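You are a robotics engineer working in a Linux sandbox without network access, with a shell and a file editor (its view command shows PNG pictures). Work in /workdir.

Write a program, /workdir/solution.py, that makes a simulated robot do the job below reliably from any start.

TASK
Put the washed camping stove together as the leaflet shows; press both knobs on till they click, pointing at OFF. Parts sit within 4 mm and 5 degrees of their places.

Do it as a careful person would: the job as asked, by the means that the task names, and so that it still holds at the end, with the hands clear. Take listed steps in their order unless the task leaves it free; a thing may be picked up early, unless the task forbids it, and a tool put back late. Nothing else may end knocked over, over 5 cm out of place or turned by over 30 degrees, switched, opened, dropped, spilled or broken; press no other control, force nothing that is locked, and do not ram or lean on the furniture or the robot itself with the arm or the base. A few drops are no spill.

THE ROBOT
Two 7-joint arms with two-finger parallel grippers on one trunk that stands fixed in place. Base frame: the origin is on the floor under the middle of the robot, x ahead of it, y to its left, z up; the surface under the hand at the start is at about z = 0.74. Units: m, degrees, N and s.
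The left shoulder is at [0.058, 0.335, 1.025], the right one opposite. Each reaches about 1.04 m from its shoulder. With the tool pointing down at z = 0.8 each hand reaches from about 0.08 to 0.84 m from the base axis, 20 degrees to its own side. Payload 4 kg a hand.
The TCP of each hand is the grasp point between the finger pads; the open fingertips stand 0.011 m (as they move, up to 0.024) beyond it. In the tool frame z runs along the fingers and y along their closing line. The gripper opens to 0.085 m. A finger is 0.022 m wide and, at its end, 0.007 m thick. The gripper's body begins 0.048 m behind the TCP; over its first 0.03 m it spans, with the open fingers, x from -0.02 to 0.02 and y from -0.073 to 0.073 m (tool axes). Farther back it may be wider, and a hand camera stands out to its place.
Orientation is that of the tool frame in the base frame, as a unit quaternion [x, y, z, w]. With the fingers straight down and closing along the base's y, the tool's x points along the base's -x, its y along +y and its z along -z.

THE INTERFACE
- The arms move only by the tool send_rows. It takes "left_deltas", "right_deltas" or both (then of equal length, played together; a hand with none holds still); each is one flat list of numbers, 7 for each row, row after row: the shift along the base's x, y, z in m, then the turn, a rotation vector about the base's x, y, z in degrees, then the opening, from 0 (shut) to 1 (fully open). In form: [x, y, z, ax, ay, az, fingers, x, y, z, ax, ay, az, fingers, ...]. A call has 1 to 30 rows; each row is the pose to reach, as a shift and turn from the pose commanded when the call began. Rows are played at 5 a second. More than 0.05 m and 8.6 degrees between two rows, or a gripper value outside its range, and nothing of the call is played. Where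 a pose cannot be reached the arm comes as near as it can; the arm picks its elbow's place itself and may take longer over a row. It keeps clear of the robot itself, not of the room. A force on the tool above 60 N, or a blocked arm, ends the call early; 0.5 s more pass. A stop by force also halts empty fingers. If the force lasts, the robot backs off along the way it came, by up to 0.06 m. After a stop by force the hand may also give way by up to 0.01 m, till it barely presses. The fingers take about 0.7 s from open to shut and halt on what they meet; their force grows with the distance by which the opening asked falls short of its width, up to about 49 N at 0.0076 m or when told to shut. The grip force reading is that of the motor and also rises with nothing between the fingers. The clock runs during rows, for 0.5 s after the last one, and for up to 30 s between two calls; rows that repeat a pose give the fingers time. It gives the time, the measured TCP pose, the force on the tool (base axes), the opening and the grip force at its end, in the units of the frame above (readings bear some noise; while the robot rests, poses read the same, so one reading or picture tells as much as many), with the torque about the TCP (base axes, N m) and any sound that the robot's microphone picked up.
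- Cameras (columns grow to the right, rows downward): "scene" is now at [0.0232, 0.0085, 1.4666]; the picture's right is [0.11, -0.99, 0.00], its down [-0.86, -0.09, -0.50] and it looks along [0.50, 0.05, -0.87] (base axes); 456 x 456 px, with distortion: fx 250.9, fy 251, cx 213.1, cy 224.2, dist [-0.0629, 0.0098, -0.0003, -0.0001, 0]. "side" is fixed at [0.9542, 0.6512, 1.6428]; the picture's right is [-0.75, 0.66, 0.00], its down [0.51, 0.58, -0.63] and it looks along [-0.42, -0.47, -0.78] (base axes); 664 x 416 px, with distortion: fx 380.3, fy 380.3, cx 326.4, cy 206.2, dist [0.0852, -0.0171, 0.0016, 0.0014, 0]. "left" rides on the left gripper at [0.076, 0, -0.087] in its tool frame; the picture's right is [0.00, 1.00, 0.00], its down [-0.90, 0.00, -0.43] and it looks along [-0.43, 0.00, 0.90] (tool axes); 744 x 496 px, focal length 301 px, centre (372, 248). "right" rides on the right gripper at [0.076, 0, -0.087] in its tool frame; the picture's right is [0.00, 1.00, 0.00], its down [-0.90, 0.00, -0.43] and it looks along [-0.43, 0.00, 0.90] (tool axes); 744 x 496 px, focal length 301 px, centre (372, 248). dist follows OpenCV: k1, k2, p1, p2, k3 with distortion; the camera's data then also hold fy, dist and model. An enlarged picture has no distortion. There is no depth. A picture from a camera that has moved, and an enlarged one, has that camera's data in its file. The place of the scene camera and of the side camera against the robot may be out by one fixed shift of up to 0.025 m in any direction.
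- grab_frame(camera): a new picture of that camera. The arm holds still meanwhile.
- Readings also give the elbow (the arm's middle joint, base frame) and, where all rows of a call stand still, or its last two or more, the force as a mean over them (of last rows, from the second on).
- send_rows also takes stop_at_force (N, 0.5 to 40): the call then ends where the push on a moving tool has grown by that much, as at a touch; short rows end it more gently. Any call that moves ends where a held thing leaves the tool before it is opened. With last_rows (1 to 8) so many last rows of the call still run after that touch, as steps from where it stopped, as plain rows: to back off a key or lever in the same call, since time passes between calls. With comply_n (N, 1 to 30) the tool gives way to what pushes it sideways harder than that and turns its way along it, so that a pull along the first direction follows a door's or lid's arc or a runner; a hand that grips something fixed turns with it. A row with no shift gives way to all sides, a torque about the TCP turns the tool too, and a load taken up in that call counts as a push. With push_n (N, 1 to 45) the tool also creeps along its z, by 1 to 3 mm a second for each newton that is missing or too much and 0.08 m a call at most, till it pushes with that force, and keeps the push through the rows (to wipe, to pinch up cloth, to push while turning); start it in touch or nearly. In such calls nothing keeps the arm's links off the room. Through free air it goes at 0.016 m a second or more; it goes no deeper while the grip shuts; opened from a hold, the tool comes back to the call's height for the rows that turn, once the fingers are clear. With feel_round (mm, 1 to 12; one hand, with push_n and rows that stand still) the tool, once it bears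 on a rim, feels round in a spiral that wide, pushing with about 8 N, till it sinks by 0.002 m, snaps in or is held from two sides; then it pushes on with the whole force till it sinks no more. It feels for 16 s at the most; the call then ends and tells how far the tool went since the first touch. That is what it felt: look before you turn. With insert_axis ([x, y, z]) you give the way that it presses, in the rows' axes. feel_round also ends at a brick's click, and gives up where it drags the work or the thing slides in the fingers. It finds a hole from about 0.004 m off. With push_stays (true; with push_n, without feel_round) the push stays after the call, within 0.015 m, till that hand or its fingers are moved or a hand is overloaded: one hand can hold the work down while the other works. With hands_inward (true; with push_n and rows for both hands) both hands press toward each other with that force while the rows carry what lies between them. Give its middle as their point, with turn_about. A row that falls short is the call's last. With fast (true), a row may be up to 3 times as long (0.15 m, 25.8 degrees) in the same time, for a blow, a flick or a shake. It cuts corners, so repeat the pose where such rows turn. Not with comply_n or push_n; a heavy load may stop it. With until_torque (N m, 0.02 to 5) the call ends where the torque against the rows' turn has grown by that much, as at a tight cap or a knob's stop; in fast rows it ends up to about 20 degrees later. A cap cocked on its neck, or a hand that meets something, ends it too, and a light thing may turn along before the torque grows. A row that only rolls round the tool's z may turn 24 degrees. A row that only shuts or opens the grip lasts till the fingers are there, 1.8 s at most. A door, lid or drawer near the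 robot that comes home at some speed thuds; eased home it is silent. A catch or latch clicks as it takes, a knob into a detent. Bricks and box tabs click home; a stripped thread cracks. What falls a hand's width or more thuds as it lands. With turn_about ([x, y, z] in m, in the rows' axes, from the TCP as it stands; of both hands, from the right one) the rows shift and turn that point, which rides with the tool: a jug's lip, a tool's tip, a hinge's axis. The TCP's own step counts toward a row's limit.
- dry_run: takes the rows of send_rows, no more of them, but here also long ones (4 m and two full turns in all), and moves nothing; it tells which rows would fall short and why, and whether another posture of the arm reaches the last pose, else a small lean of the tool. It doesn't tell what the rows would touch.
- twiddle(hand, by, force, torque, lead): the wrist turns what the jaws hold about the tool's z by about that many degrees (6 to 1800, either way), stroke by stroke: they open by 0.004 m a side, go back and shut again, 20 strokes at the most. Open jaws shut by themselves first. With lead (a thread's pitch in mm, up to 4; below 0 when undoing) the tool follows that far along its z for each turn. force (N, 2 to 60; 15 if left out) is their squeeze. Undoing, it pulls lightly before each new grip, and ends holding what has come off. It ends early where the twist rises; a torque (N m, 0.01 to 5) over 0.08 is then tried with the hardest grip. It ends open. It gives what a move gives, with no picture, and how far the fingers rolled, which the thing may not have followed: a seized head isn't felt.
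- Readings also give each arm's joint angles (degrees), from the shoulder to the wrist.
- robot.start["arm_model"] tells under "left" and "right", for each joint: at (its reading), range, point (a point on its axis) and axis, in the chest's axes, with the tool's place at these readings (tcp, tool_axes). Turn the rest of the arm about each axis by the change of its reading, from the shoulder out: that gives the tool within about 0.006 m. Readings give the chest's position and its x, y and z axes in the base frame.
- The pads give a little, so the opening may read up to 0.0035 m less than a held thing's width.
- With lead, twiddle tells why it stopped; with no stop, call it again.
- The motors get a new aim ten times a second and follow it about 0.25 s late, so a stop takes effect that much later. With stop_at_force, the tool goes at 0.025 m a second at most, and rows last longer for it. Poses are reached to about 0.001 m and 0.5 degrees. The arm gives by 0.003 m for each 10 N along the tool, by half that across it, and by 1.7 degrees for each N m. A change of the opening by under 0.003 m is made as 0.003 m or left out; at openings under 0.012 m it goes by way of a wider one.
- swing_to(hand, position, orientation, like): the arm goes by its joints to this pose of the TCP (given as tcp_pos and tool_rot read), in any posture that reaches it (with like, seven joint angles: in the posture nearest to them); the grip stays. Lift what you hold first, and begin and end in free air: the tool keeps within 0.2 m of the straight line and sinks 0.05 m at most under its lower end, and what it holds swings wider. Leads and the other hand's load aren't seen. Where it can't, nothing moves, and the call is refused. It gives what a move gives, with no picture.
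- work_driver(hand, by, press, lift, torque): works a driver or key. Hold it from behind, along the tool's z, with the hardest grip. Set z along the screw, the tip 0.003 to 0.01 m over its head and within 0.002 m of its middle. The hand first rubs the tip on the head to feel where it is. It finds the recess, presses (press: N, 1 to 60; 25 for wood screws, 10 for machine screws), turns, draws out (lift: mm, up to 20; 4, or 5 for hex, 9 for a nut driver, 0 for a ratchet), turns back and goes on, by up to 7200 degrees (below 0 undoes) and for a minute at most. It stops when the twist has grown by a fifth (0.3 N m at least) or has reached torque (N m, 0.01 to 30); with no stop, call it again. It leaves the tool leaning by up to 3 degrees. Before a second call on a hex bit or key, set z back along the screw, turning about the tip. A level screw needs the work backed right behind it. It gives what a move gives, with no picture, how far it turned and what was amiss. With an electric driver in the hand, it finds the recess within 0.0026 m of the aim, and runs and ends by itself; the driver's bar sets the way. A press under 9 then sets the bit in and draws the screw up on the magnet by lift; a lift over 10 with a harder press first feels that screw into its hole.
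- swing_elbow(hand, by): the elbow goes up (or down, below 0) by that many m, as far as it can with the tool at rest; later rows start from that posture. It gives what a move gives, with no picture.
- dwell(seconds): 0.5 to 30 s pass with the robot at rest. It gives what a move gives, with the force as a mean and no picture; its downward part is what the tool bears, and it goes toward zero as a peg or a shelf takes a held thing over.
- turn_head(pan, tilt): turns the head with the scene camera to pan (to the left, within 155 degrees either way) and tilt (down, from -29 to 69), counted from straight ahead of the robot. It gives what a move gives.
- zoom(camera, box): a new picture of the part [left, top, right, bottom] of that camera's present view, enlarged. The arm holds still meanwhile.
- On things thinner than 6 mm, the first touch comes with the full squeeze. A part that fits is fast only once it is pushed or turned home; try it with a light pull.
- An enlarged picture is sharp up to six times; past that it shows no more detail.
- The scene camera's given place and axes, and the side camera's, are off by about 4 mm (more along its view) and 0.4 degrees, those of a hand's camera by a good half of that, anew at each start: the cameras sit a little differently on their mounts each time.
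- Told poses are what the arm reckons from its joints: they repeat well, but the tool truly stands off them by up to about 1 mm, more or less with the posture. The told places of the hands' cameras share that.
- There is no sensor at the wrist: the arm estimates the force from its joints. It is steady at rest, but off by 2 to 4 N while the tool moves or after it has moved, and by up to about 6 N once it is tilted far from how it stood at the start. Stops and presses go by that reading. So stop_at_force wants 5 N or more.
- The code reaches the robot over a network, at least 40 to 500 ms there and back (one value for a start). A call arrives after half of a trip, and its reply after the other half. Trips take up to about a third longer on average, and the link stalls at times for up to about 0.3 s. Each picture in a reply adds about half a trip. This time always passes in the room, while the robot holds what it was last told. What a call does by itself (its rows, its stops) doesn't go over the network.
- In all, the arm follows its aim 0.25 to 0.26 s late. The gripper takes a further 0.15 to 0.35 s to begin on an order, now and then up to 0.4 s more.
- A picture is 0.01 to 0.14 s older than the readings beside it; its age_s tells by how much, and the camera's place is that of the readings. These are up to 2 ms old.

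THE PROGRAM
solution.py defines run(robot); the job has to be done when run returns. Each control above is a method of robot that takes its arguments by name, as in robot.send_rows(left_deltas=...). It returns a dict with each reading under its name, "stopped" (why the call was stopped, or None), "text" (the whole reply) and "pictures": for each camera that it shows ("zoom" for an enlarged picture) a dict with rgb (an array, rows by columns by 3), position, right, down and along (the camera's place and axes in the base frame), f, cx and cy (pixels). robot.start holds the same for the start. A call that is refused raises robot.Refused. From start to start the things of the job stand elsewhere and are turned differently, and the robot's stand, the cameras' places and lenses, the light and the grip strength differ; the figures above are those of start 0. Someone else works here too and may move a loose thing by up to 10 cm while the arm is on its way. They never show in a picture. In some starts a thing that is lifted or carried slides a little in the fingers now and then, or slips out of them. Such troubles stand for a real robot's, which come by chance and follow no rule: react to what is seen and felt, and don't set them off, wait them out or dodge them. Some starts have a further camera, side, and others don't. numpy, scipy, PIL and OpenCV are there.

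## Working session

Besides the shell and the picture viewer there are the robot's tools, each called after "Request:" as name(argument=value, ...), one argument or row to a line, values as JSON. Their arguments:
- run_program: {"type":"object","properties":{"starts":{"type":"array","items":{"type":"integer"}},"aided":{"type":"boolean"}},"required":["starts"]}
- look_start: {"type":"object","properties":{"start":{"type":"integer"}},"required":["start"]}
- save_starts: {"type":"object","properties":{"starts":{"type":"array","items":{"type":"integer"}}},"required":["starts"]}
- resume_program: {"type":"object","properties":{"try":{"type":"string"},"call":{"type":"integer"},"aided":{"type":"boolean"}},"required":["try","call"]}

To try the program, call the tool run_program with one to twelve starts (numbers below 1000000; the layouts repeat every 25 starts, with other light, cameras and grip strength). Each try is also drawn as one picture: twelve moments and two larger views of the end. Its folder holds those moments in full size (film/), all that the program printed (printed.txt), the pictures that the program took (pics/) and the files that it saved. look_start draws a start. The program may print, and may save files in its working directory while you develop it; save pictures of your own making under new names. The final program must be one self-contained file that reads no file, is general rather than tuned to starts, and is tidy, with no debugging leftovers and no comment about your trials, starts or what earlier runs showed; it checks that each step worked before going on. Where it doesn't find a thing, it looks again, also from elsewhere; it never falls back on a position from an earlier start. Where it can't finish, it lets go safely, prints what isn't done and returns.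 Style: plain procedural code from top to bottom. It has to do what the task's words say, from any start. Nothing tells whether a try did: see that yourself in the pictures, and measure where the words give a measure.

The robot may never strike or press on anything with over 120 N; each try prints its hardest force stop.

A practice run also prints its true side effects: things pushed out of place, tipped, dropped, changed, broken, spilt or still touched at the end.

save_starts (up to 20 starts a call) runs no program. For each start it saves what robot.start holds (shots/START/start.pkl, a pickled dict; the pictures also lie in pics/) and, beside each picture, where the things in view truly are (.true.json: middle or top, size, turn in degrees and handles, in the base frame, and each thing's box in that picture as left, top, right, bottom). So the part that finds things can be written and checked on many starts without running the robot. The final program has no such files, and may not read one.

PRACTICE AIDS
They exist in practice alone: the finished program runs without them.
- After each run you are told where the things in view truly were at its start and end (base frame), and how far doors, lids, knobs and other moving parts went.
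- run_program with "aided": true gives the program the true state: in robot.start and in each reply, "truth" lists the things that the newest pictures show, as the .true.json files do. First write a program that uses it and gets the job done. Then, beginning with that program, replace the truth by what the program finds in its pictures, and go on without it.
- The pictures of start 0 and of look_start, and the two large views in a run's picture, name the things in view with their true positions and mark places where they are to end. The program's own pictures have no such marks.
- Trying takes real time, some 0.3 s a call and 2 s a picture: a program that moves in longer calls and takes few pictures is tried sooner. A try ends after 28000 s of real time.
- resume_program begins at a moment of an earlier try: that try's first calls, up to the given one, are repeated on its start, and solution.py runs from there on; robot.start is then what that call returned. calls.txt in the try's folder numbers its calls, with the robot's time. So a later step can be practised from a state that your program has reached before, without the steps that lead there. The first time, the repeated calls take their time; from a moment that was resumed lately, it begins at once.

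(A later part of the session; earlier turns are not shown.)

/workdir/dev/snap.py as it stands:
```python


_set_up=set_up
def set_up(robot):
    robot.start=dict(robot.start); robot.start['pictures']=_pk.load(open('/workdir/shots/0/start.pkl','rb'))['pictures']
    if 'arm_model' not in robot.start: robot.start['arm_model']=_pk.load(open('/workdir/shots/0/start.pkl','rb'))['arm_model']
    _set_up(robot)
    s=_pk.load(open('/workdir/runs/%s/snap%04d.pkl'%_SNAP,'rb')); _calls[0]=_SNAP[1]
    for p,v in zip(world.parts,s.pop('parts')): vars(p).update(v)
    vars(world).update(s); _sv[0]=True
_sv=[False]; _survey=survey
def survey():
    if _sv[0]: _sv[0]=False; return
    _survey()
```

```bash
cd /workdir && ls && wc -l src/*.py && cat build.sh res.sh drop.sh && ls runs 2>/dev/null | tail
```

```text
__pycache__
b1.py
b2.py
b2r.py
ba0.py
bench.py
build.sh
cache
cal.pkl
dev
drop.sh
dropset.py
ds.py
ev.py
g1.npy
g1.py
g2.py
g3.py
g4.py
g5.py
g6.py
geo.py
h1.py
h2.py
h3.py
lay.py
lib0.py
lib1.py
m.png
m1.png
mech.py
mech0.py
mont.py
o_bodyL.png
o_bodyS.png
o_capL.png
o_capS.png
o_drip.png
o_flameL.png
o_flameS.png
o_knob.png
o_knob2.png
o_pan.png
o_rim.png
o_shield.png
o_slot.png
o_slot2.png
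o_spindle.png
pics
plantest.py
q.py
r114.sh
rep.py
rep2.py
res.sh
runs
shots
solution.py
src
src_v18
src_v25
start0
sub.py
t1.py
tilts.py
truthlib.py
tune.py
v1.py
v2.py
v3.py
v4.py
v5.py
v6.py
v7.py
v8.py
vt.py
w1.py
w2.py
w3.py
w4.py
w5.py
x1.py
x2.py
x3.py
x4.py
  120 src/a_head.py
  222 src/b_kinds.py
  164 src/c_motion.py
  252 src/d_pic.py
  161 src/e_plan.py
  211 src/f_find.py
  303 src/g_job.py
   88 src/z_log.py
 1521 total
#!/bin/sh
cd /workdir/src
if [ "$1" = clean ]; then cat [a-y]_*.py > ../solution.py; else cat [a-z]_*.py > ../solution.py; fi
python3 -m py_compile ../solution.py
#!/bin/sh
cd /workdir; ./build.sh; cat dev/snap.py >> solution.py; echo "_SNAP=('$1',$2)" >> solution.py
#!/bin/sh
cd /workdir; ./build.sh; cat dev/drop.py >> solution.py; echo "_P=$1; _RANGE=$2" >> solution.py; python3 -m py_compile solution.py
026_start0
026_start1
026_start2
026_start3
026_start4
026_start5
026_start6
026_start7
026_start8
026_start9
```

```bash
cd /workdir && cat src/a_head.py src/b_kinds.py
```

```text
"""Put the camping stove together in the leaflet's order.

Lengths are in millimetres and angles in degrees.  Poses are 4 x 4 matrices in the base frame; a part's own frame has
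its origin in the middle of its underside.  The stove's frame lies on the deck, midway between the two jets.
"""
from types import SimpleNamespace as Record

import cv2
import numpy as np
from numpy.linalg import inv, norm
from scipy.spatial.transform import Rotation

HANDS = ("left", "right")
SIDE = {"left": 1, "right": -1}
SHOULDER = {hand: np.array([60.0, 330.0 * SIDE[hand], 1025.0]) for hand in HANDS}
UPPER_ARM, FOREARM, WRIST_TO_TCP = 421.0, 314.0, 309.5
FULL_OPENING = 85.0
CAMERA_PLACE = np.array([76.0, 0.0, -87.0])
TABLE, DECK = 740.0, 798.0
JET_Y, SPINDLE_X, SPINDLE_Y, CHANNEL_X, CHANNEL_Y = 95.0, -104.0, 32.0, -10.0, 186.3

world = Record()


class Trouble(Exception):
    """A step did not work out; the message tells how."""


# ---------------------------------------------------------------- geometry

def sin(angle):
    return np.sin(np.radians(angle))


def cos(angle):
    return np.cos(np.radians(angle))


def wrap(angle, period=360):
    return (angle + period / 2) % period - period / 2


def shift(x=0.0, y=0.0, z=0.0):
    pose = np.eye(4)
    pose[:3, 3] = x, y, z
    return pose


def turn(axis, angle):
    pose = np.eye(4)
    pose[:3, :3] = Rotation.from_euler(axis, angle, degrees=True).as_matrix()
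    return pose


def frame(position, yaw=0.0):
    return shift(*position) @ turn("z", yaw)


def motion(step):
    """The pose made by a shift and a rotation vector; or many of them."""
    pose = np.tile(np.eye(4), (*step.shape[:-1], 1, 1))
    pose[..., :3, 3] = step[..., :3]
    pose[..., :3, :3] = Rotation.from_rotvec(step[..., 3:], degrees=True).as_matrix()
    return pose


def step_of(pose):
    return np.r_[place_of(pose), Rotation.from_matrix(pose[:3, :3]).as_rotvec(degrees=True)]


def unit(vectors):
    return vectors / norm(vectors, axis=-1, keepdims=True)


def apply(pose, points):
    """Points (n x 3) moved by one pose or by each of many."""
    return points @ np.swapaxes(pose[..., :3, :3], -1, -2) + pose[..., None, :3, 3]


def place_of(pose):
    return pose[..., :3, 3]


def yaw_of(pose):
    return np.degrees(np.arctan2(pose[..., 1, 0], pose[..., 0, 0]))


def tilt_of(pose):
    return np.degrees(np.arccos(np.clip(pose[2, 2], -1, 1)))


def angle_between(a, b):
    return norm(step_of(inv(a) @ b)[3:])


def gap_between(a, b):
    """Level distance of two poses."""
    return norm(place_of(a)[:2] - place_of(b)[:2])


def stance(lean, roll=0.0):
    """The tool pointing down with its camera ahead, the fingers leaning forward."""
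    return turn("x", roll) @ turn("y", -lean) @ turn("x", 180)


def heading_of(tool):
    """The tool's turn about the upright, its lean left aside."""
    return np.degrees(np.arctan2(tool[..., 0, 1] + tool[..., 1, 0], tool[..., 0, 0] - tool[..., 1, 1]))


def bearing(hand, position):
    offset = position - SHOULDER[hand]
    return np.degrees(np.arctan2(offset[..., 1], offset[..., 0]))


def tip_length(opening):
    """How far the fingertips stand beyond the TCP."""
    return np.sqrt(57.5 ** 2 - (opening / 2 - 5.65) ** 2) - 33.0


# ---------------------------------------------------------------- what the things look like

UP, DOWN, OUT, IN = (0, 1), (0, -1), (1, 0), (-1, 0)
ANY, DARK, WARM, PALE, STEEL = range(5)


def circle(radius, z, face=UP, count=48):
    """A round edge, seen where the face (outward, upward) is turned to the camera.

    Each row holds a point, the edge's direction there and two normals.  An edge shows where just one of these is
    turned to the camera; the second is zero except on a flank.
    """
    angle = (np.arange(count) + 0.5) * 360 / count
    out, up = np.c_[cos(angle), sin(angle), 0 * angle], np.array([0, 0, 1])
    return np.stack([radius * out + z * up, np.cross(up, out), face[0] * out + face[1] * up, 0 * out], axis=1)


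def line(start, end, count, face=(0, 0, 1), next_face=(0, 0, 0)):
    start, end = np.array(start, float), np.array(end, float)
    return np.array([[start + (i + 0.5) / count * (end - start), unit(end - start), face, next_face] for i in range(count)])


def drum(radius, bottom, top, count=48):
    """The outline of an upright cylinder."""
    return np.vstack([circle(radius, top, IN, count), circle(radius, bottom, OUT, count)])


def moved(pose, edges):
    edges = edges @ pose[:3, :3].T
    edges[:, 0] += place_of(pose)
    return edges


def flank(bottom, top):
    """The straight outline of a round part between two rims (radius, z)."""
    edge = line((bottom[0], 0, bottom[1]), (top[0], 0, top[1]), 4, (cos(10), sin(10), 0), (cos(10), -sin(10), 0))
    return np.vstack([moved(turn("z", angle), edge) for angle in range(0, 360, 20)])


def make_shape(edges, paint, spots, balance=0.0):
    """The edges of a thing, and some spots on it that have the given paint.

    With balance, edges that run across most of the others count for more.
    """
    return Record(edges=np.vstack(edges), paint=paint, spots=np.vstack(spots)[:, 0], balance=balance)


def drip_shape():
    return make_shape([circle(56.7, 14.3, UP, 72), circle(53.55, 13.8, UP, 72), circle(27.9, 1)], STEEL, [circle(36, 2, UP, 12)])


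def body_shape(radius):
    return make_shape([circle(radius - 1.05, 20), circle(radius - 0.1, 1, OUT), circle(15.9, 20), circle(10.4, 13.5, UP, 24),
                       circle(10.4, 0, IN, 24)], STEEL, [circle(radius / 2 + 7.5, 20, UP, 12)])


def flame_shape(radius):
    return make_shape([drum(radius - 0.1, 5.6, 16), circle(12.9, 16, UP, 36)], WARM, [circle(radius / 2 + 5, 16, UP, 12)])


def cap_shape(radius):
    return make_shape([circle(radius, 12.1, UP, 64), circle(radius, 5.6, OUT, 64)], DARK, [circle(radius - 5, 12, UP, 9), circle(6, 15, UP, 3)])


def knob_shape():
    return make_shape([circle(14.05, 21, UP, 24), circle(17.9, -0.3, OUT), circle(15.5, 19.3, IN)], DARK, [circle(10, 21, UP, 12)])


def pointer_shape():
    edges = [line((2, 1.42 * side, 21), (12.5, 1.42 * side, 21), 16) for side in (1, -1)]
    return make_shape(edges + [line((1, -1, 21), (1, 1, 21), 4)], PALE, [line((3, 0, 21), (13, 0, 21), 6)])


def pan_shape():
    return make_shape([drum(68.05, 0, 6.9, 96), circle(61, 6.9, OUT, 96), circle(61, 0, IN, 96)], DARK, [circle(64.5, 3, UP, 24)])


def arms_shape():
    arm = np.vstack([line((27, 2.5 * side, z), (57, 2.5 * side, z), 8, (0, way * side, 0))
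                     for side in (1, -1) for z, way in ((54.7, -1), (49, 1))]
                    + [line((24.5, -1.5, z), (24.5, 1.5, z), 3, (way, 0, 0)) for z, way in ((54.7, 1), (49, -1))]
                    + [line((68, -1.2, 49.7), (68, 1.2, 49.7), 5, (-1, 0, 0))])
    spins = [turn("z", angle) for angle in range(0, 360, 90)]
    return make_shape([moved(spin, arm) for spin in spins], DARK, [moved(spin, line((26, 0, 52), (64, 0, 52), 4)) for spin in spins])


def sheet_shape():
    """A wind shield; its ends show only from the side."""
    edges = [line((-54, 1.2 * side, 84.6), (54, 1.2 * side, 84.6), 16, (0, -side, 0.05)) for side in (1, -1)]
    for end in (1, -1):
        for side in (1, -1):
            edges += [line((75 * end, 0, 30), (75 * end, 0, 64), 6, (0, side, -0.2)),
                      line((59 * end, 0, 83), (73 * end, 0, 69), 5, (0, side, -0.2))]
    return make_shape(edges, ANY, [line((-50, 0, 60), (50, 0, 60), 4)])


def stand_shape():
    """A wind shield in its wooden stand."""
    edges = [sheet_shape().edges]
    for side in (1, -1):
        edges += [line((-84, 18.2 * side, 24.5), (84, 18.2 * side, 24.5), 20, (0, side, 0.3)),
                  line((-84, 18.2 * side, -4), (84, 18.2 * side, -4), 20, (0, side, -0.1)),
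                  line((84.2 * side, -18, 24.5), (84.2 * side, 18, 24.5), 12, (-side, 0, 0)),
                  line((84.2 * side, -18, -4), (84.2 * side, 18, -4), 12, (side, 0, 0))]
    return make_shape(edges, WARM, [line((-80, y, 20), (80, y, 20), 6) for y in (-11, 11)])


def plate_shape():
    """The whole outline of a wind shield."""
    corners = np.array([(-75, 0, 0), (75, 0, 0), (75, 0, 67.5), (57.5, 0, 85), (-57.5, 0, 85), (-75, 0, 67.5)])
    edges = [line(start, end, int(norm(end - start) / 7) + 5, (0, side, 0))
             for start, end in zip(corners, np.roll(corners, 1, axis=0)) for side in (1, -1)]
    return make_shape(edges, STEEL, [line((-60, 0, z), (60, 0, z), 4) for z in (15, 70)], 0.9)


def solid_shape(paint, bottom, top, *circles):
    """A small round part as it shows from any side: its two outer rims (radius, z), and the circles on its faces."""
    rims = [(*bottom, DOWN), (*bottom, OUT), (*top, OUT), (*top, UP)]
    edges = [circle(radius, z, face, int(1.6 * radius) + 6) for radius, z, face in rims + list(circles)]
    return make_shape(edges + [flank(bottom, top)], paint, [circle(0.75 * top[0], (bottom[1] + top[1]) / 2, UP, 12)], 0.9)


def jet_shape():
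    return make_shape([circle(25.5, 5, UP, 64), circle(8.05, 18.2, UP, 32), circle(9.9, 16.3, IN, 32)], WARM, [circle(17, 5, UP, 12)])


def spindle_shape():
    return make_shape([drum(8.95, 0, 2, 36), circle(2, 14, UP, 16), circle(3, 13, IN, 16)], WARM, [circle(6.5, 2, UP, 8)])


def channel_shape():
    sides = [line((-76, y * side, z), (76, y * side, z), 24, face) for side in (1, -1)
             for y, z, face in ((5.7, 22.2, (0, -side, 0)), (2.4, 22.2, (0, 0, 1)), (5.7, -0.4, (0, side, 0)))]
    ends = [line((x * side, -y, z), (x * side, y, z), 8, face) for side in (1, -1)
            for x, y, z, face in ((80.3, 5, 22.2, (-side, 0, 0)), (76.4, 1.5, 22.2, (0, 0, 1)), (80.3, 5, -0.4, (side, 0, 0)))]
    spots = [line((-76, 4.6 * side, 22), (76, 4.6 * side, 22), 8) for side in (1, -1)]
    return make_shape(sides + ends, DARK, spots + [line((79 * side, -4, 22), (79 * side, 4, 22), 4) for side in (1, -1)])


def stove_shape():
    burner = np.vstack([drum(26.9, 0.3, 3.6), circle(71.3, 4.6, UP, 64)])
    edges, spots = [], []
    for side in (1, -1):
        channel = shift(CHANNEL_X, CHANNEL_Y * side)
        edges += [moved(shift(0, JET_Y * side), burner), moved(channel, channel_shape().edges[::2]),
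                  moved(shift(SPINDLE_X, SPINDLE_Y * side), drum(8.8, -0.5, 1.9, 24))]
        spots.append(moved(channel, line((-76, 0, 15), (76, 0, 15), 12)))
    return make_shape(edges, DARK, spots)


def finger_shape(opening):
    """The two pads as the hand's camera sees them, in the tool frame."""
    ends = [((-11, 0, -28), (-11, 0, -7)), ((-6, 0, 0), (6, 0, 0)), ((9.56, 1, -1.44), (9.56, 6, -1.44)),
            ((11, 6.5, -34), (11, 6.5, -6)), ((11, 1.43, -34), (11, 1.43, -6)), ((11, 2, -37.5), (11, 6, -37.5)),
            ((0, 0, -25), (0, 0, -4))]
    ends = np.add(ends, (0, opening / 2, tip_length(opening)))
    pads = [[line(*pair * (1, side, 1), 10, (1, 0, 0)) for pair in ends] for side in (1, -1)]
    return make_shape(pads[0][:-1] + pads[1][:-1], DARK, [pad[-1] for pad in pads])


def make_kind(name, count, outline, solid, radius, height, width, holds, seat, entry, marks=None, gap=6, symmetry=10, grip_step=10):
    """A kind of part.

    outline, marks: the shapes that show its place and its turn; solid: the one that shows it when it has tumbled;
    width: what the fingers span when they hold it; holds: where the fingertips take it (x, y, z, roll); seat: its
    height above the deck when it is on; entry: how far it sinks from first meeting the stove; gap: the room left
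    beside each finger; symmetry, grip_step: the steps in which it may be turned on its seat and in the hand.
    """
    kind = Record(**locals())
    kind.shape = Record(**{**vars(outline), "edges": np.vstack([outline.edges, marks.edges])}) if marks else outline
    kind.solid = solid or kind.shape
    return kind


SIZES = (("large", 28), ("small", 20))
DRIP = make_kind("drip ring", 2, drip_shape(), None, 57, 14, 4, [(0, 52.8, 7, -9), (0, -52.8, 7, 9)], 0, 14, gap=5)
BODIES = [make_kind(size + " burner body", 1, body_shape(r),
                    solid_shape(STEEL, (r - 0.1, 0), (r - 0.5, 19.7), (15.9, 20, UP), (10.4, 13.5, UP), (10.4, 0, DOWN)),
                    r, 20, 2 * r, [(0, 0, 6, 0)], 5, 13) for size, r in SIZES]
FLAMES = [make_kind(size + " flame ring", 1, flame_shape(r + 1),
                    solid_shape(WARM, (r + 0.9, 5.6), (r + 0.9, 16), (12.9, 16, UP), (15.4, 0, DOWN), (12.9, 0, DOWN)),
                    r + 1, 16, 2 * r + 2, [(0, 0, 6.5, 0)], 19, 6) for size, r in SIZES]
CAPS = [make_kind(size + " burner cap", 1, cap_shape(r + 2), solid_shape(DARK, (r + 2, 5.6), (r + 2, 12.1), (12.4, 0, DOWN)),
                  r + 2, 15, 2 * r + 4, [(0, 0, 6, 0)], 29, 6) for size, r in SIZES]
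PAN = make_kind("pan support", 2, pan_shape(), None, 68.5, 56, 4.5, [(-50, 0, 38, 0)], 0, 15, arms_shape(), 8, 90, 90)
KNOB = make_kind("knob", 2, knob_shape(), solid_shape(DARK, (17.9, 0), (15, 20.3), (3.3, 0, DOWN)),
                 18, 21, 31.5, [(0, 0, 6, 0)], 3, 11, pointer_shape(), symmetry=360)
SHIELD = make_kind("wind shield", 2, stand_shape(), plate_shape(), 75, 85, 3, [(0, 0, 63, 0)], 0, 24, None, 8, 180, 180)
KINDS = [DRIP, *BODIES, *FLAMES, *CAPS, PAN, KNOB, SHIELD]
STOVE, JET, SPINDLE, CHANNEL, SHEET = stove_shape(), jet_shape(), spindle_shape(), channel_shape(), sheet_shape()
TABLE_EDGE = make_shape([line((0, -550, 0), (0, 550, 0), 110)], ANY, [line((0, -500, 0), (0, 500, 0), 10)])
SHIELD_CORNER = (-56, 0, 58, 0)
FINGERTIPS = make_kind("fingertips", 0, plate_shape(), None, 0, 0, 0, [(0, 0, 3, 0)], 0, 0, gap=0, symmetry=360)


def middle_of(kind, pose):
    return place_of(pose @ shift(z=kind.height / 2))


def heights_of(kind, pose):
    """The heights of the points of a part, for one pose or for each of many."""
    return pose[..., 2, :3] @ kind.solid.edges[::3, 0].T + pose[..., 2, 3:]


def turned_over(kind):
    return shift(z=kind.height) @ turn("x", 180)


def laid_flat(pose):
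    """The pose of a shield that lies on the table, nearest to the given one."""
    middle = frame((*middle_of(SHIELD, pose)[:2], TABLE + 1.5), yaw_of(pose))
    return middle @ turn("x", np.copysign(90, pose[2, 1])) @ shift(z=-SHIELD.height / 2)


def can_roll(kind):
    return kind.radius < 50


def upright_on_table(pose):
    return pose[2, 3] < TABLE + 12 and tilt_of(pose) < 10
```

```bash
cd /workdir && cat src/c_motion.py src/d_pic.py
```

```text
# ---------------------------------------------------------------- moving

def tool_pose(hand):
    pose = shift(*np.multiply(world.reading[hand + "_tcp_pos"], 1000))
    pose[:3, :3] = Rotation.from_quat(world.reading[hand + "_tool_rot"]).as_matrix()
    return pose


def grip_width(hand):
    return world.reading[hand + "_grip_width"] * 1000


def push_on(hand):
    return world.reading[hand + "_force"][2]


def play(paths, **options):
    """Send the rows that lead each hand through its list of poses."""
    for hand, poses in paths.items():
        start, numbers = tool_pose(hand), []
        for pose in poses:
            rotation = Rotation.from_matrix(pose[:3, :3] @ start[:3, :3].T).as_rotvec(degrees=True)
            numbers += [*(place_of(pose) - place_of(start)) / 1000, *rotation, world.opening[hand] / FULL_OPENING]
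        options[hand + "_deltas"] = [float(number) for number in numbers]
    try:
        world.reading = world.robot.send_rows(**options)
    except world.robot.Refused as refusal:
        raise Trouble(f"a move was refused: {refusal}") from refusal
    return world.reading["stopped"]


def way_to(hand, goals, pace):
    """Poses from here through the goals, one for each row; the wrist turns the way that its last joint allows."""
    start, poses = tool_pose(hand), []
    sense = world.wrist_sense[hand]
    likely = bearing(hand, place_of(start)) + sense * world.reading[hand + "_joint angles"][6]
    first = likely + wrap(heading_of(start) - likely)
    for goal in goals:
        ahead = bearing(hand, place_of(goal) - WRIST_TO_TCP * goal[:3, 2])
        last = ahead + wrap(heading_of(goal) - ahead)
        own = (turn("z", -first) @ start)[:3, :3]
        change = Rotation.from_matrix((turn("z", -last) @ goal)[:3, :3] @ own.T).as_rotvec(degrees=True)
        step = place_of(goal) - place_of(start)
        count = max(norm(step) / pace, np.hypot(norm(change), last - first) / 6.5)
        count = int(np.ceil(1.2 * count - 0.2)) if count > 1 else 1
        for t in np.arange(1, count + 1) / count:
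            t -= 0.2 * np.sin(2 * np.pi * t) / (2 * np.pi)
            pose = frame(place_of(start) + t * step, first + t * (last - first))
            pose[:3, :3] = pose[:3, :3] @ Rotation.from_rotvec(t * change, degrees=True).as_matrix() @ own
            poses.append(pose)
        start, first = goal, last
    return poses + poses[-1:]


def travel(goals, pace=38.0, **options):
    """Take the hands through their goals."""
    ways = {hand: way_to(hand, goals[hand], pace) for hand in goals}
    for first in range(0, max(len(way) for way in ways.values()), 24):
        parts = {hand: way[first:first + 24] or way[-1:] for hand, way in ways.items()}
        length = max(len(part) for part in parts.values())
        stopped = play({hand: part + part[-1:] * (length - len(part)) for hand, part in parts.items()}, **options)
        if stopped:
            raise Trouble(stopped)
        for hand, part in parts.items():
            if norm(place_of(tool_pose(hand)) - place_of(part[-1])) > (25 if options else 8):
                raise Trouble(f"the {hand} arm fell short of its goal")


def move(hand, *goals, pace=38.0):
    travel({hand: goals}, pace)


def settle(hand, goal, within):
    """Go the last bit to the goal."""
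    for _ in range(3):
        if gap_between(tool_pose(hand), goal) < within:
            return
        move(hand, goal)


def feel_along(hand, step, force, pace=4.0):
    """Shift by the step, or till something is met; tells whether it was."""
    start = tool_pose(hand)
    count = int(np.clip(np.ceil(norm(step) / pace), 1, 30))
    poses = [shift(*step * (row + 1) / count) @ start for row in range(count)]
    return bool(play({hand: poses}, stop_at_force=force))


def feel_down(hand, depth, force, pace=4.0):
    return feel_along(hand, np.array([0, 0, -depth]), force, pace)


def set_grip(hand, opening):
    world.opening[hand] = min(opening, FULL_OPENING)
    play({hand: [tool_pose(hand)] * 3})


def gripper_points(opening):
    """Points on the outside of the hand, in the tool frame."""
    half, tip = opening / 2, tip_length(opening)
    layers = [(tip, 11, half + 7.5), (tip - 7, 11, half + 10), (tip - 12, 11, half + 14), (tip - 24, 11, half + 14),
              (tip - 36, 15, half + 18), (tip - 46, 19, half + 36), (-45, 20, max(half + 36, 55)),
              (-70, 20, 66 + half / 4), (-97, 20, 66 + half / 4), (-125, 39, 39), (-190, 46, 46), (-260, 46, 46)]
    points = [(x * a, y * side, z) for z, x, y in layers for a in (-1, 0, 1) for side in (-1, 1)]
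    points += [(x, half * side, tip) for x in (-11, 11) for side in (-1, 1)]
    points += [(x, y, z) for x, z in ((66, -95), (103, -100), (103, -128), (-57, -96), (-57, -136)) for y in (-19, 19)]
    points += [(90, y, z) for z in (-150, -195) for y in (-46, 0, 46)]
    return np.array(points, float)


def cruising_height():
    """The height at which hands and carried parts clear everything, also if a part slides in the fingers."""
    return max([heights_of(part.kind, part.pose).max() for part in world.parts if part.pose is not None] + [TABLE + 89]) + 25


def sag_of(hand, tool):
    """How far the hand, or the part that it holds, would hang below cruising height in this pose."""
    lowest = apply(tool, gripper_points(world.opening[hand]))[:, 2].min()
    if world.carried and world.carried.hand == hand:
        lowest = min(lowest, heights_of(world.carried.part.kind, tool @ world.carried.held).min())
    return cruising_height() - lowest


def aloft(hand, tool):
    return shift(z=sag_of(hand, tool)) @ tool


def rise(hand, extra=0.0):
    """Straight up to cruising height, or so much higher."""
    goal = shift(z=extra) @ aloft(hand, tool_pose(hand))
    # After a push the arm's aim lies lower than the hand, so the first try may end short.
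    for _ in range(2):
        if goal[2, 3] - tool_pose(hand)[2, 3] > 2:
            stopped = play({hand: way_to(hand, [goal], 25.0)})
            if stopped:
                raise Trouble(stopped)


def cross_to(hand, goal, pace=38.0):
    """Over the table to the goal, passing in front of the leaflet, and higher up if the hand dips as it turns."""
    start, goals = tool_pose(hand), []
    limit = world.stove[0, 3] + 20
    if abs(start[1, 3] - goal[1, 3]) > 60:
        goals = [shift(x=limit - end[0, 3]) @ end for end in (start, goal) if end[0, 3] > limit + 30]
    sag = max(sag_of(hand, pose) for pose in way_to(hand, [*goals, goal], pace))
    if sag > 8:
        goals = [shift(z=sag) @ pose for pose in (start, *goals, goal)]
    move(hand, *goals, goal, pace=pace)


def rest_pose(hand):
    return frame((330, 560 * SIDE[hand], 1050), 35 * SIDE[hand]) @ stance(0)


def park(hand):
    if gap_between(tool_pose(hand), rest_pose(hand)) > 20:
        rise(hand, 40)
        cross_to(hand, rest_pose(hand))


def make_room_for(hand):
    park("left" if hand == "right" else "right")


# ---------------------------------------------------------------- pictures

def take_picture(hand, spot=None, radius=0.0):
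    """The hand camera's whole view, or an enlarged one of so much round a spot."""
    tool, camera = tool_pose(hand), world.camera[hand]
    if spot is None:
        shot = world.robot.grab_frame(camera=hand)["pictures"][hand]
    else:
        local = apply(inv(tool @ camera.mount), spot[None])[0]
        half = camera.size / camera.size[1] * np.clip(camera.focus * radius / local[2], 42, camera.size[1] / 2 - 1)
        middle = np.clip(camera.size / 2 + camera.focus * local[:2] / local[2], half, camera.size - half)
        shot = world.robot.zoom(camera=hand, box=[int(v) for v in (*middle - half, *middle + half)])["pictures"]["zoom"]
    return prepare(shot, hand, tool, grip_width(hand))


def prepare(shot, hand, tool, opening):
    """A picture with its camera's data, and with a map of where the fingers leave it free."""
    colour = cv2.GaussianBlur(shot["rgb"].astype(np.float32), (0, 0), 0.8)
    picture = Record(hand=hand, tool=tool, pose=tool @ world.camera[hand].mount, focus=shot["f"], colour=colour,
                     centre=np.array([shot["cx"], shot["cy"]]), size=np.array(colour.shape[1::-1]), layers={})
    picture.free = np.pad(np.ones(np.subtract(colour.shape[:2], 6), np.float32), 3)
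    half, tip = opening / 2, tip_length(opening)
    pieces = ([(11.5, half - 0.5, half + 7.5, tip), (11.5, half - 0.5, half + 7.5, tip - 38)],
              [(8.5, half, half + 11, tip - 7), (8.5, half, half + 16, tip - 14), (13, half, half + 18, tip - 38)],
              [(20, half - 1, half + 14, tip - 44), (15, half, half + 32, tip - 46), (20, 0, 66 + half / 4, -82)])
    for side in (1, -1):
        for piece in pieces:
            corners = np.array([(x * a, y * side, z) for x, *ys, z in piece for y in ys for a in (1, -1)])
            cv2.fillConvexPoly(picture.free, cv2.convexHull(project(picture, apply(tool, corners)).astype(np.int32)), 0)
    return picture


def project(picture, points):
    return to_pixels(picture, apply(inv(picture.pose), points))


def to_pixels(picture, local):
    return picture.centre - 0.5 + picture.focus * local[..., :2] / np.maximum(local[..., 2:], 10)


def pixel_size(picture, points):
    """How many millimetres a pixel covers at these points."""
    return max(np.median((points - place_of(picture.pose)) @ picture.pose[:3, 2]), 10) / picture.focus


def sample(image, pixels):
    return cv2.remap(image, pixels.astype(np.float32), None, cv2.INTER_LINEAR)


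def warmth_of(colour):
    return np.log((colour[..., 0] + 15) / (colour[..., 2] + 15))


def edges_in(colour):
    """For each pixel a complex number: how clear an edge it has, and twice the direction across it."""
    levels = np.log(colour + 15)
    slope = (cv2.Sobel(levels, -1, 1, 0) + 1j * cv2.Sobel(levels, -1, 0, 1)) / 8
    return (slope ** 2).mean(axis=2) / ((np.abs(slope) ** 2).mean(axis=2) + 0.014 ** 2)


def layers_of(picture, shrink):
    """The picture made smaller, as layers: the share of each paint, then its edges with their directions doubled."""
    if shrink not in picture.layers:
        colour, free = (cv2.resize(image, None, fx=1 / shrink, fy=1 / shrink, interpolation=cv2.INTER_AREA)
                        for image in (picture.colour, picture.free))
        edges = edges_in(cv2.GaussianBlur(colour, (0, 0), 0.8) if shrink > 1 else colour)
        bright = np.log(colour + 15).mean(axis=2)
        bright -= np.percentile(bright[free >= np.median(free)], 70)
        warm = np.clip((warmth_of(colour) - world.camera[picture.hand].tint - 0.1) / 0.1, 0, 1)
        dark = np.clip((-0.3 - bright) / 0.25, 0, 1) * (1 - warm)
        layers = np.dstack([np.ones_like(free), dark, warm, 1 - dark - warm, 1 - warm, edges.real, edges.imag])
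        picture.layers[shrink] = np.pad(layers * (free > 0.99)[..., None], ((1, 1), (1, 1), (0, 0))).astype(np.float32)
    return picture.layers[shrink]


# ---------------------------------------------------------------- matching shapes to pictures

def facing(edges, eyes):
    """Which of the edges are turned to a camera at this place in the shape's own frame, or to each of many."""
    first, second = (eyes @ edges[:, face].T > (edges[:, 0] * edges[:, face]).sum(axis=1) for face in (2, 3))
    return first != second


def agreement(shape, picture, poses, grain, stride=1):
    """For each pose, how well the shape's edges and paint show in the picture: about 1 at best, about 0 by chance."""
    points, ways, *_ = np.moveaxis(shape.edges[::stride].astype(np.float32), 1, 0)
    views = (inv(picture.pose) @ poses).astype(np.float32)
    shrink = int(np.clip(round(0.6 * grain / pixel_size(picture, place_of(poses))), 1, 12))
    layers = layers_of(picture, shrink)

    def read(pixels):
        cells = np.clip((pixels + 0.5) / shrink + 1, 0, np.subtract(layers.shape[1::-1], 1)).astype(int)
        return layers[cells[..., 1], cells[..., 0]]

    shown = facing(shape.edges[::stride], -np.einsum("kij,ki->kj", views[:, :3, :3], place_of(views)))
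    pixels = to_pixels(picture, apply(views, points))
    way = (to_pixels(picture, apply(views, points + ways)) - pixels) @ (1, 1j) + 1e-9
    way = (way / np.abs(way)) ** 2
    usual = (way * shown).sum(axis=1, keepdims=True) / (shown.sum(axis=1, keepdims=True) + 1)
    weights = shown / (1 + shape.balance * (way * usual.conj()).real)
    found, spots = read(pixels) * weights[..., None], read(to_pixels(picture, apply(views, shape.spots)))
    edges = -(found[..., -2] * way.real + found[..., -1] * way.imag).sum(axis=1)
    edges /= np.maximum(found[..., ANY].sum(axis=1), 0.6 * weights.sum(axis=1) + 1)
    paint = (spots[..., shape.paint].sum(axis=1) + 0.25) / (spots[..., ANY].sum(axis=1) + 0.5)
    return edges * (0.25 + 0.75 * paint)


def edge_offsets(picture, edges, reach):
    """The visible edge points, the ways across them, how far along these the picture has its edge, and how clearly."""
    eye = place_of(picture.pose)
    points, ways, *_ = np.moveaxis(edges, 1, 0)
    across = unit(np.cross(ways, points - eye))
    size = pixel_size(picture, points)
    reach = max(reach, 1.5 * size)
    count = int(np.ceil(reach / size)) + 2
    offsets = size * np.arange(-count, count + 1)
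    pixels = project(picture, points[:, None] + offsets[:, None] * across[:, None])
    along = (project(picture, points + size * ways) - project(picture, points))[:, None]
    profile = sum(sample(picture.colour, pixels + step * along) for step in (-1.5, 0, 1.5)) / 3
    slope = np.sqrt(((profile[:, 2:] - profile[:, :-2]) ** 2).mean(axis=2)) / 2
    before, middle, after = slope[:, :-2], slope[:, 1:-1], slope[:, 2:]
    contrast = middle / (profile[:, 2:-2].mean(axis=2) + 15) * ((middle >= before) & (middle > after))
    best = np.arange(len(points)), (np.sqrt(contrast) * np.exp(-(offsets[2:-2] / reach) ** 2)).argmax(axis=1)
    before, middle, after = before[best], middle[best], after[best]
    offset = offsets[2:-2][best[1]] + size * np.clip((before - after) / np.minimum(before - 2 * middle + after, -1e-6), -1, 1) / 2
    seen = sample(picture.free, pixels[:, [count - 3, count + 3]]).min(axis=1) > 0.99
    seen &= facing(edges, eye)
    return points[seen], across[seen], offset[seen], np.clip(contrast[best] / 0.02 - 0.3, 0, 1)[seen], size


def refine(shape, picture, pose, spread, reach, prior):
    """The pose at which the shape's edges lie best on those of the picture, and the share of them that do.

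    The spread tells how far it may differ from the prior pose, along and about its own axes.
    """
    spread = np.array(spread, float)
    for narrowing in (1, 1, 0.7, 0.5, 0.4, 0.3, 0.25, 0.2):
        points, across, offset, trust, size = edge_offsets(picture, moved(pose, shape.edges), reach * narrowing)
        levers = np.radians(np.cross(points - place_of(pose), across))
        rows = spread * np.c_[across @ pose[:3, :3], levers @ pose[:3, :3]]
        weight = trust / (1 + (offset / max(reach * narrowing / 2, 0.7 * size)) ** 2) ** 2 / (0.3 ** 2 + size ** 2)
        drift = step_of(inv(prior) @ pose) / np.maximum(spread, 1e-3) * (spread > 0)
        step = np.linalg.solve(np.eye(6) + rows.T @ (weight[:, None] * rows), rows.T @ (weight * offset) - drift)
        pose = pose @ motion(spread * step)
    hits = (trust > 0.3) & (np.abs(offset) < 0.35 + size)
    return pose, hits.sum() / max(len(hits), 0.25 * len(shape.edges))


def poses_round(middle, reach, step, turns=(0,)):
    """A level grid of poses round the given one, each with these turns."""
    xs, ys = (step * np.arange(-(extent // step), extent // step + 1) for extent in np.broadcast_to(reach, 2))
    poses = np.tile(np.array([middle @ turn("z", angle) for angle in turns]), (len(xs), len(ys), 1, 1, 1))
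    poses[..., 0, 3] += xs[:, None, None]
    poses[..., 1, 3] += ys[:, None]
    return poses.reshape(-1, 4, 4)


def scatter(pose, spread, count):
    """Poses strewn round the given one, some close by and some as far as the spread suggests."""
    steps = np.random.default_rng(0).normal(size=(count, 6)) * np.linspace(0, 1.3, count)[:, None] ** 0.5
    return pose @ motion(steps * spread)


def best_poses(shape, pictures, poses, grain, count, apart):
    """So many of the poses that agree best with the pictures and are not close to each other, with their scores."""
    def score(some, stride=1):
        return np.mean([agreement(shape, picture, some, grain, stride) for picture in pictures], axis=0)

    if len(poses) > 3000:
        stride = max(len(shape.edges) // 30, 1)
        rough = np.concatenate([score(poses[first:first + 10000], stride) for first in range(0, len(poses), 10000)])
        poses = poses[np.argsort(-rough)[:1200]]
    scores, chosen = score(poses), []
    while len(chosen) < count and scores.max() > -1:
        chosen.append(Record(pose=poses[scores.argmax()], score=scores.max(), picture=pictures[0]))
        scores[norm(place_of(poses) - place_of(chosen[-1].pose), axis=1) < apart] = -1
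    return chosen


def sweep(shape, picture, level, grain, turns=(0,)):
    """The poses on a level plane, all over the picture, at which the shape's main rim shows best."""
    rims = shape.edges[np.abs(shape.edges[:, 1, 2]) < 0.1]
    heights = rims[:, 0, 2]
    alike = np.abs(heights[:, None] - heights) < 2.6
    points, ways, *_ = np.moveaxis(rims[alike[np.argmax(alike.sum(axis=1) + heights / 100)]], 1, 0)
    xs, ys = (grain * np.arange(-(reach // grain), reach // grain + 1) for reach in (260, 320))
    ray = picture.pose[:3, :3] @ (0, -0.3, 1)
    middle = place_of(picture.pose) + ray * (level - picture.pose[2, 3]) / ray[2]
    places = middle + np.dstack([*np.meshgrid(xs, ys), np.zeros((len(ys), len(xs)))])
    pixels = project(picture, places + (0, 0, points[:, 2].mean()))
    colour = cv2.GaussianBlur(picture.colour, (0, 0), grain / 4)
    field = edges_in(sample(colour, pixels)) * cv2.erode(sample(picture.free, pixels), None)
    half, peaks = int(norm(points[:, :2], axis=1).max() / grain) + 2, []
    for angle in turns:
        spin = np.exp(1j * np.radians(angle))
        cells, pattern = points[:, :2] @ (1, 1j) * spin / grain + half * (1 + 1j), np.zeros((2 * half + 1,) * 2, complex)
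        np.add.at(pattern, (np.rint(cells.imag).astype(int), np.rint(cells.real).astype(int)), (ways[:, :2] @ (1, 1j) * spin) ** 2)
        score = -sum(cv2.filter2D(part(field).astype(np.float32), -1, part(pattern), borderType=cv2.BORDER_CONSTANT)
                     for part in (np.real, np.imag)) / len(points)
        top = (score == cv2.dilate(score, np.ones((5, 5)))) & (score > 0.1)
        peaks += [(value, place, angle) for value, place in zip(score[top], places[top])]
    peaks.sort(key=lambda peak: -peak[0])
    return np.array([frame(place, angle) for _, place, angle in peaks[:60]] + [shift(*middle)])


def locate(shape, picture, poses, grain, spread, prior=None):
    """The best fit that starts from one of the poses.  Its quality is near 1 when the thing is plainly there."""
    fits = best_poses(shape, [picture], poses, grain, 4, 1.6 * grain)
    for fit in fits:
        fit.pose, share = refine(shape, picture, fit.pose, spread, 1.4 * grain, fit.pose if prior is None else prior)
        fit.quality = (share + agreement(shape, picture, fit.pose[None], grain)[0]) / 2
        fit.drift = 0 if prior is None else norm(step_of(inv(prior) @ fit.pose) / np.where(spread, spread, np.inf))
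    return max(fits, key=lambda fit: fit.quality - 0.01 * fit.drift ** 2)


def add_turn(kind, fit, grain, spread):
    """The fit of a round outline, with the turn that the marks on the part show."""
    if kind.marks is None:
        return fit
    turns = wrap(np.arange(72) * kind.symmetry / 72, kind.symmetry)
    turned = best_poses(kind.marks, [fit.picture], poses_round(fit.pose, 0, 1, turns), grain, 1, 1)[0]
    return locate(kind.shape, fit.picture, turned.pose[None], grain, (*spread[:5], 10))


def pin_down(kind, picture, pose, reach, grain):
    """The fit of a part that stands level within this reach of the pose."""
    turns = np.arange(-6, 6.1, 1.5) if kind is SHIELD else (0,)
    spread = (reach, reach, 0.4, 0, 0, 10 if kind is SHIELD else 0)
    return add_turn(kind, locate(kind.outline, picture, poses_round(pose, reach, grain, turns), grain, spread), grain, spread)


def pin_loosely(kind, picture, pose, spread, in_hand=False):
    """The fit of a part that may also lie higher, lower or tilted."""
    # A shield may be out of its stand, and a pan support's ring runs together with the stove's rim.
    plain = SHEET if kind is SHIELD else PAN.marks if kind is PAN and not in_hand else None
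    spread = (*spread, 2 if plain else 0)
    fit = locate(plain or kind.outline, picture, scatter(pose, spread, 3000), 1.2, spread, pose)
    return fit if plain else add_turn(kind, fit, 1.2, spread)


def pin_tumbled(kind, picture, pose):
    """The fit of a part in any attitude.  Of a small part's two ways up, that one wins which explains more edges."""
    spread, fits = (3, 3, 3, 6, 6, 0) if can_roll(kind) else (3, 3, 3, 3, 3, 0 if kind is DRIP else 3), []
    middle = shift(z=kind.height / 2)
    for guess in (pose, pose @ turned_over(kind))[:1 + can_roll(kind)]:
        fit = locate(kind.solid, picture, scatter(guess @ middle, spread, 3000) @ inv(middle), 1.2, spread, guess)
        fit.edges = facing(kind.solid.edges, place_of(inv(fit.pose) @ picture.pose)).sum()
        fits.append(fit)
    chance = 0.63 * max(fit.quality for fit in fits)
    return max(fits, key=lambda fit: fit.edges * (fit.quality - chance))
```

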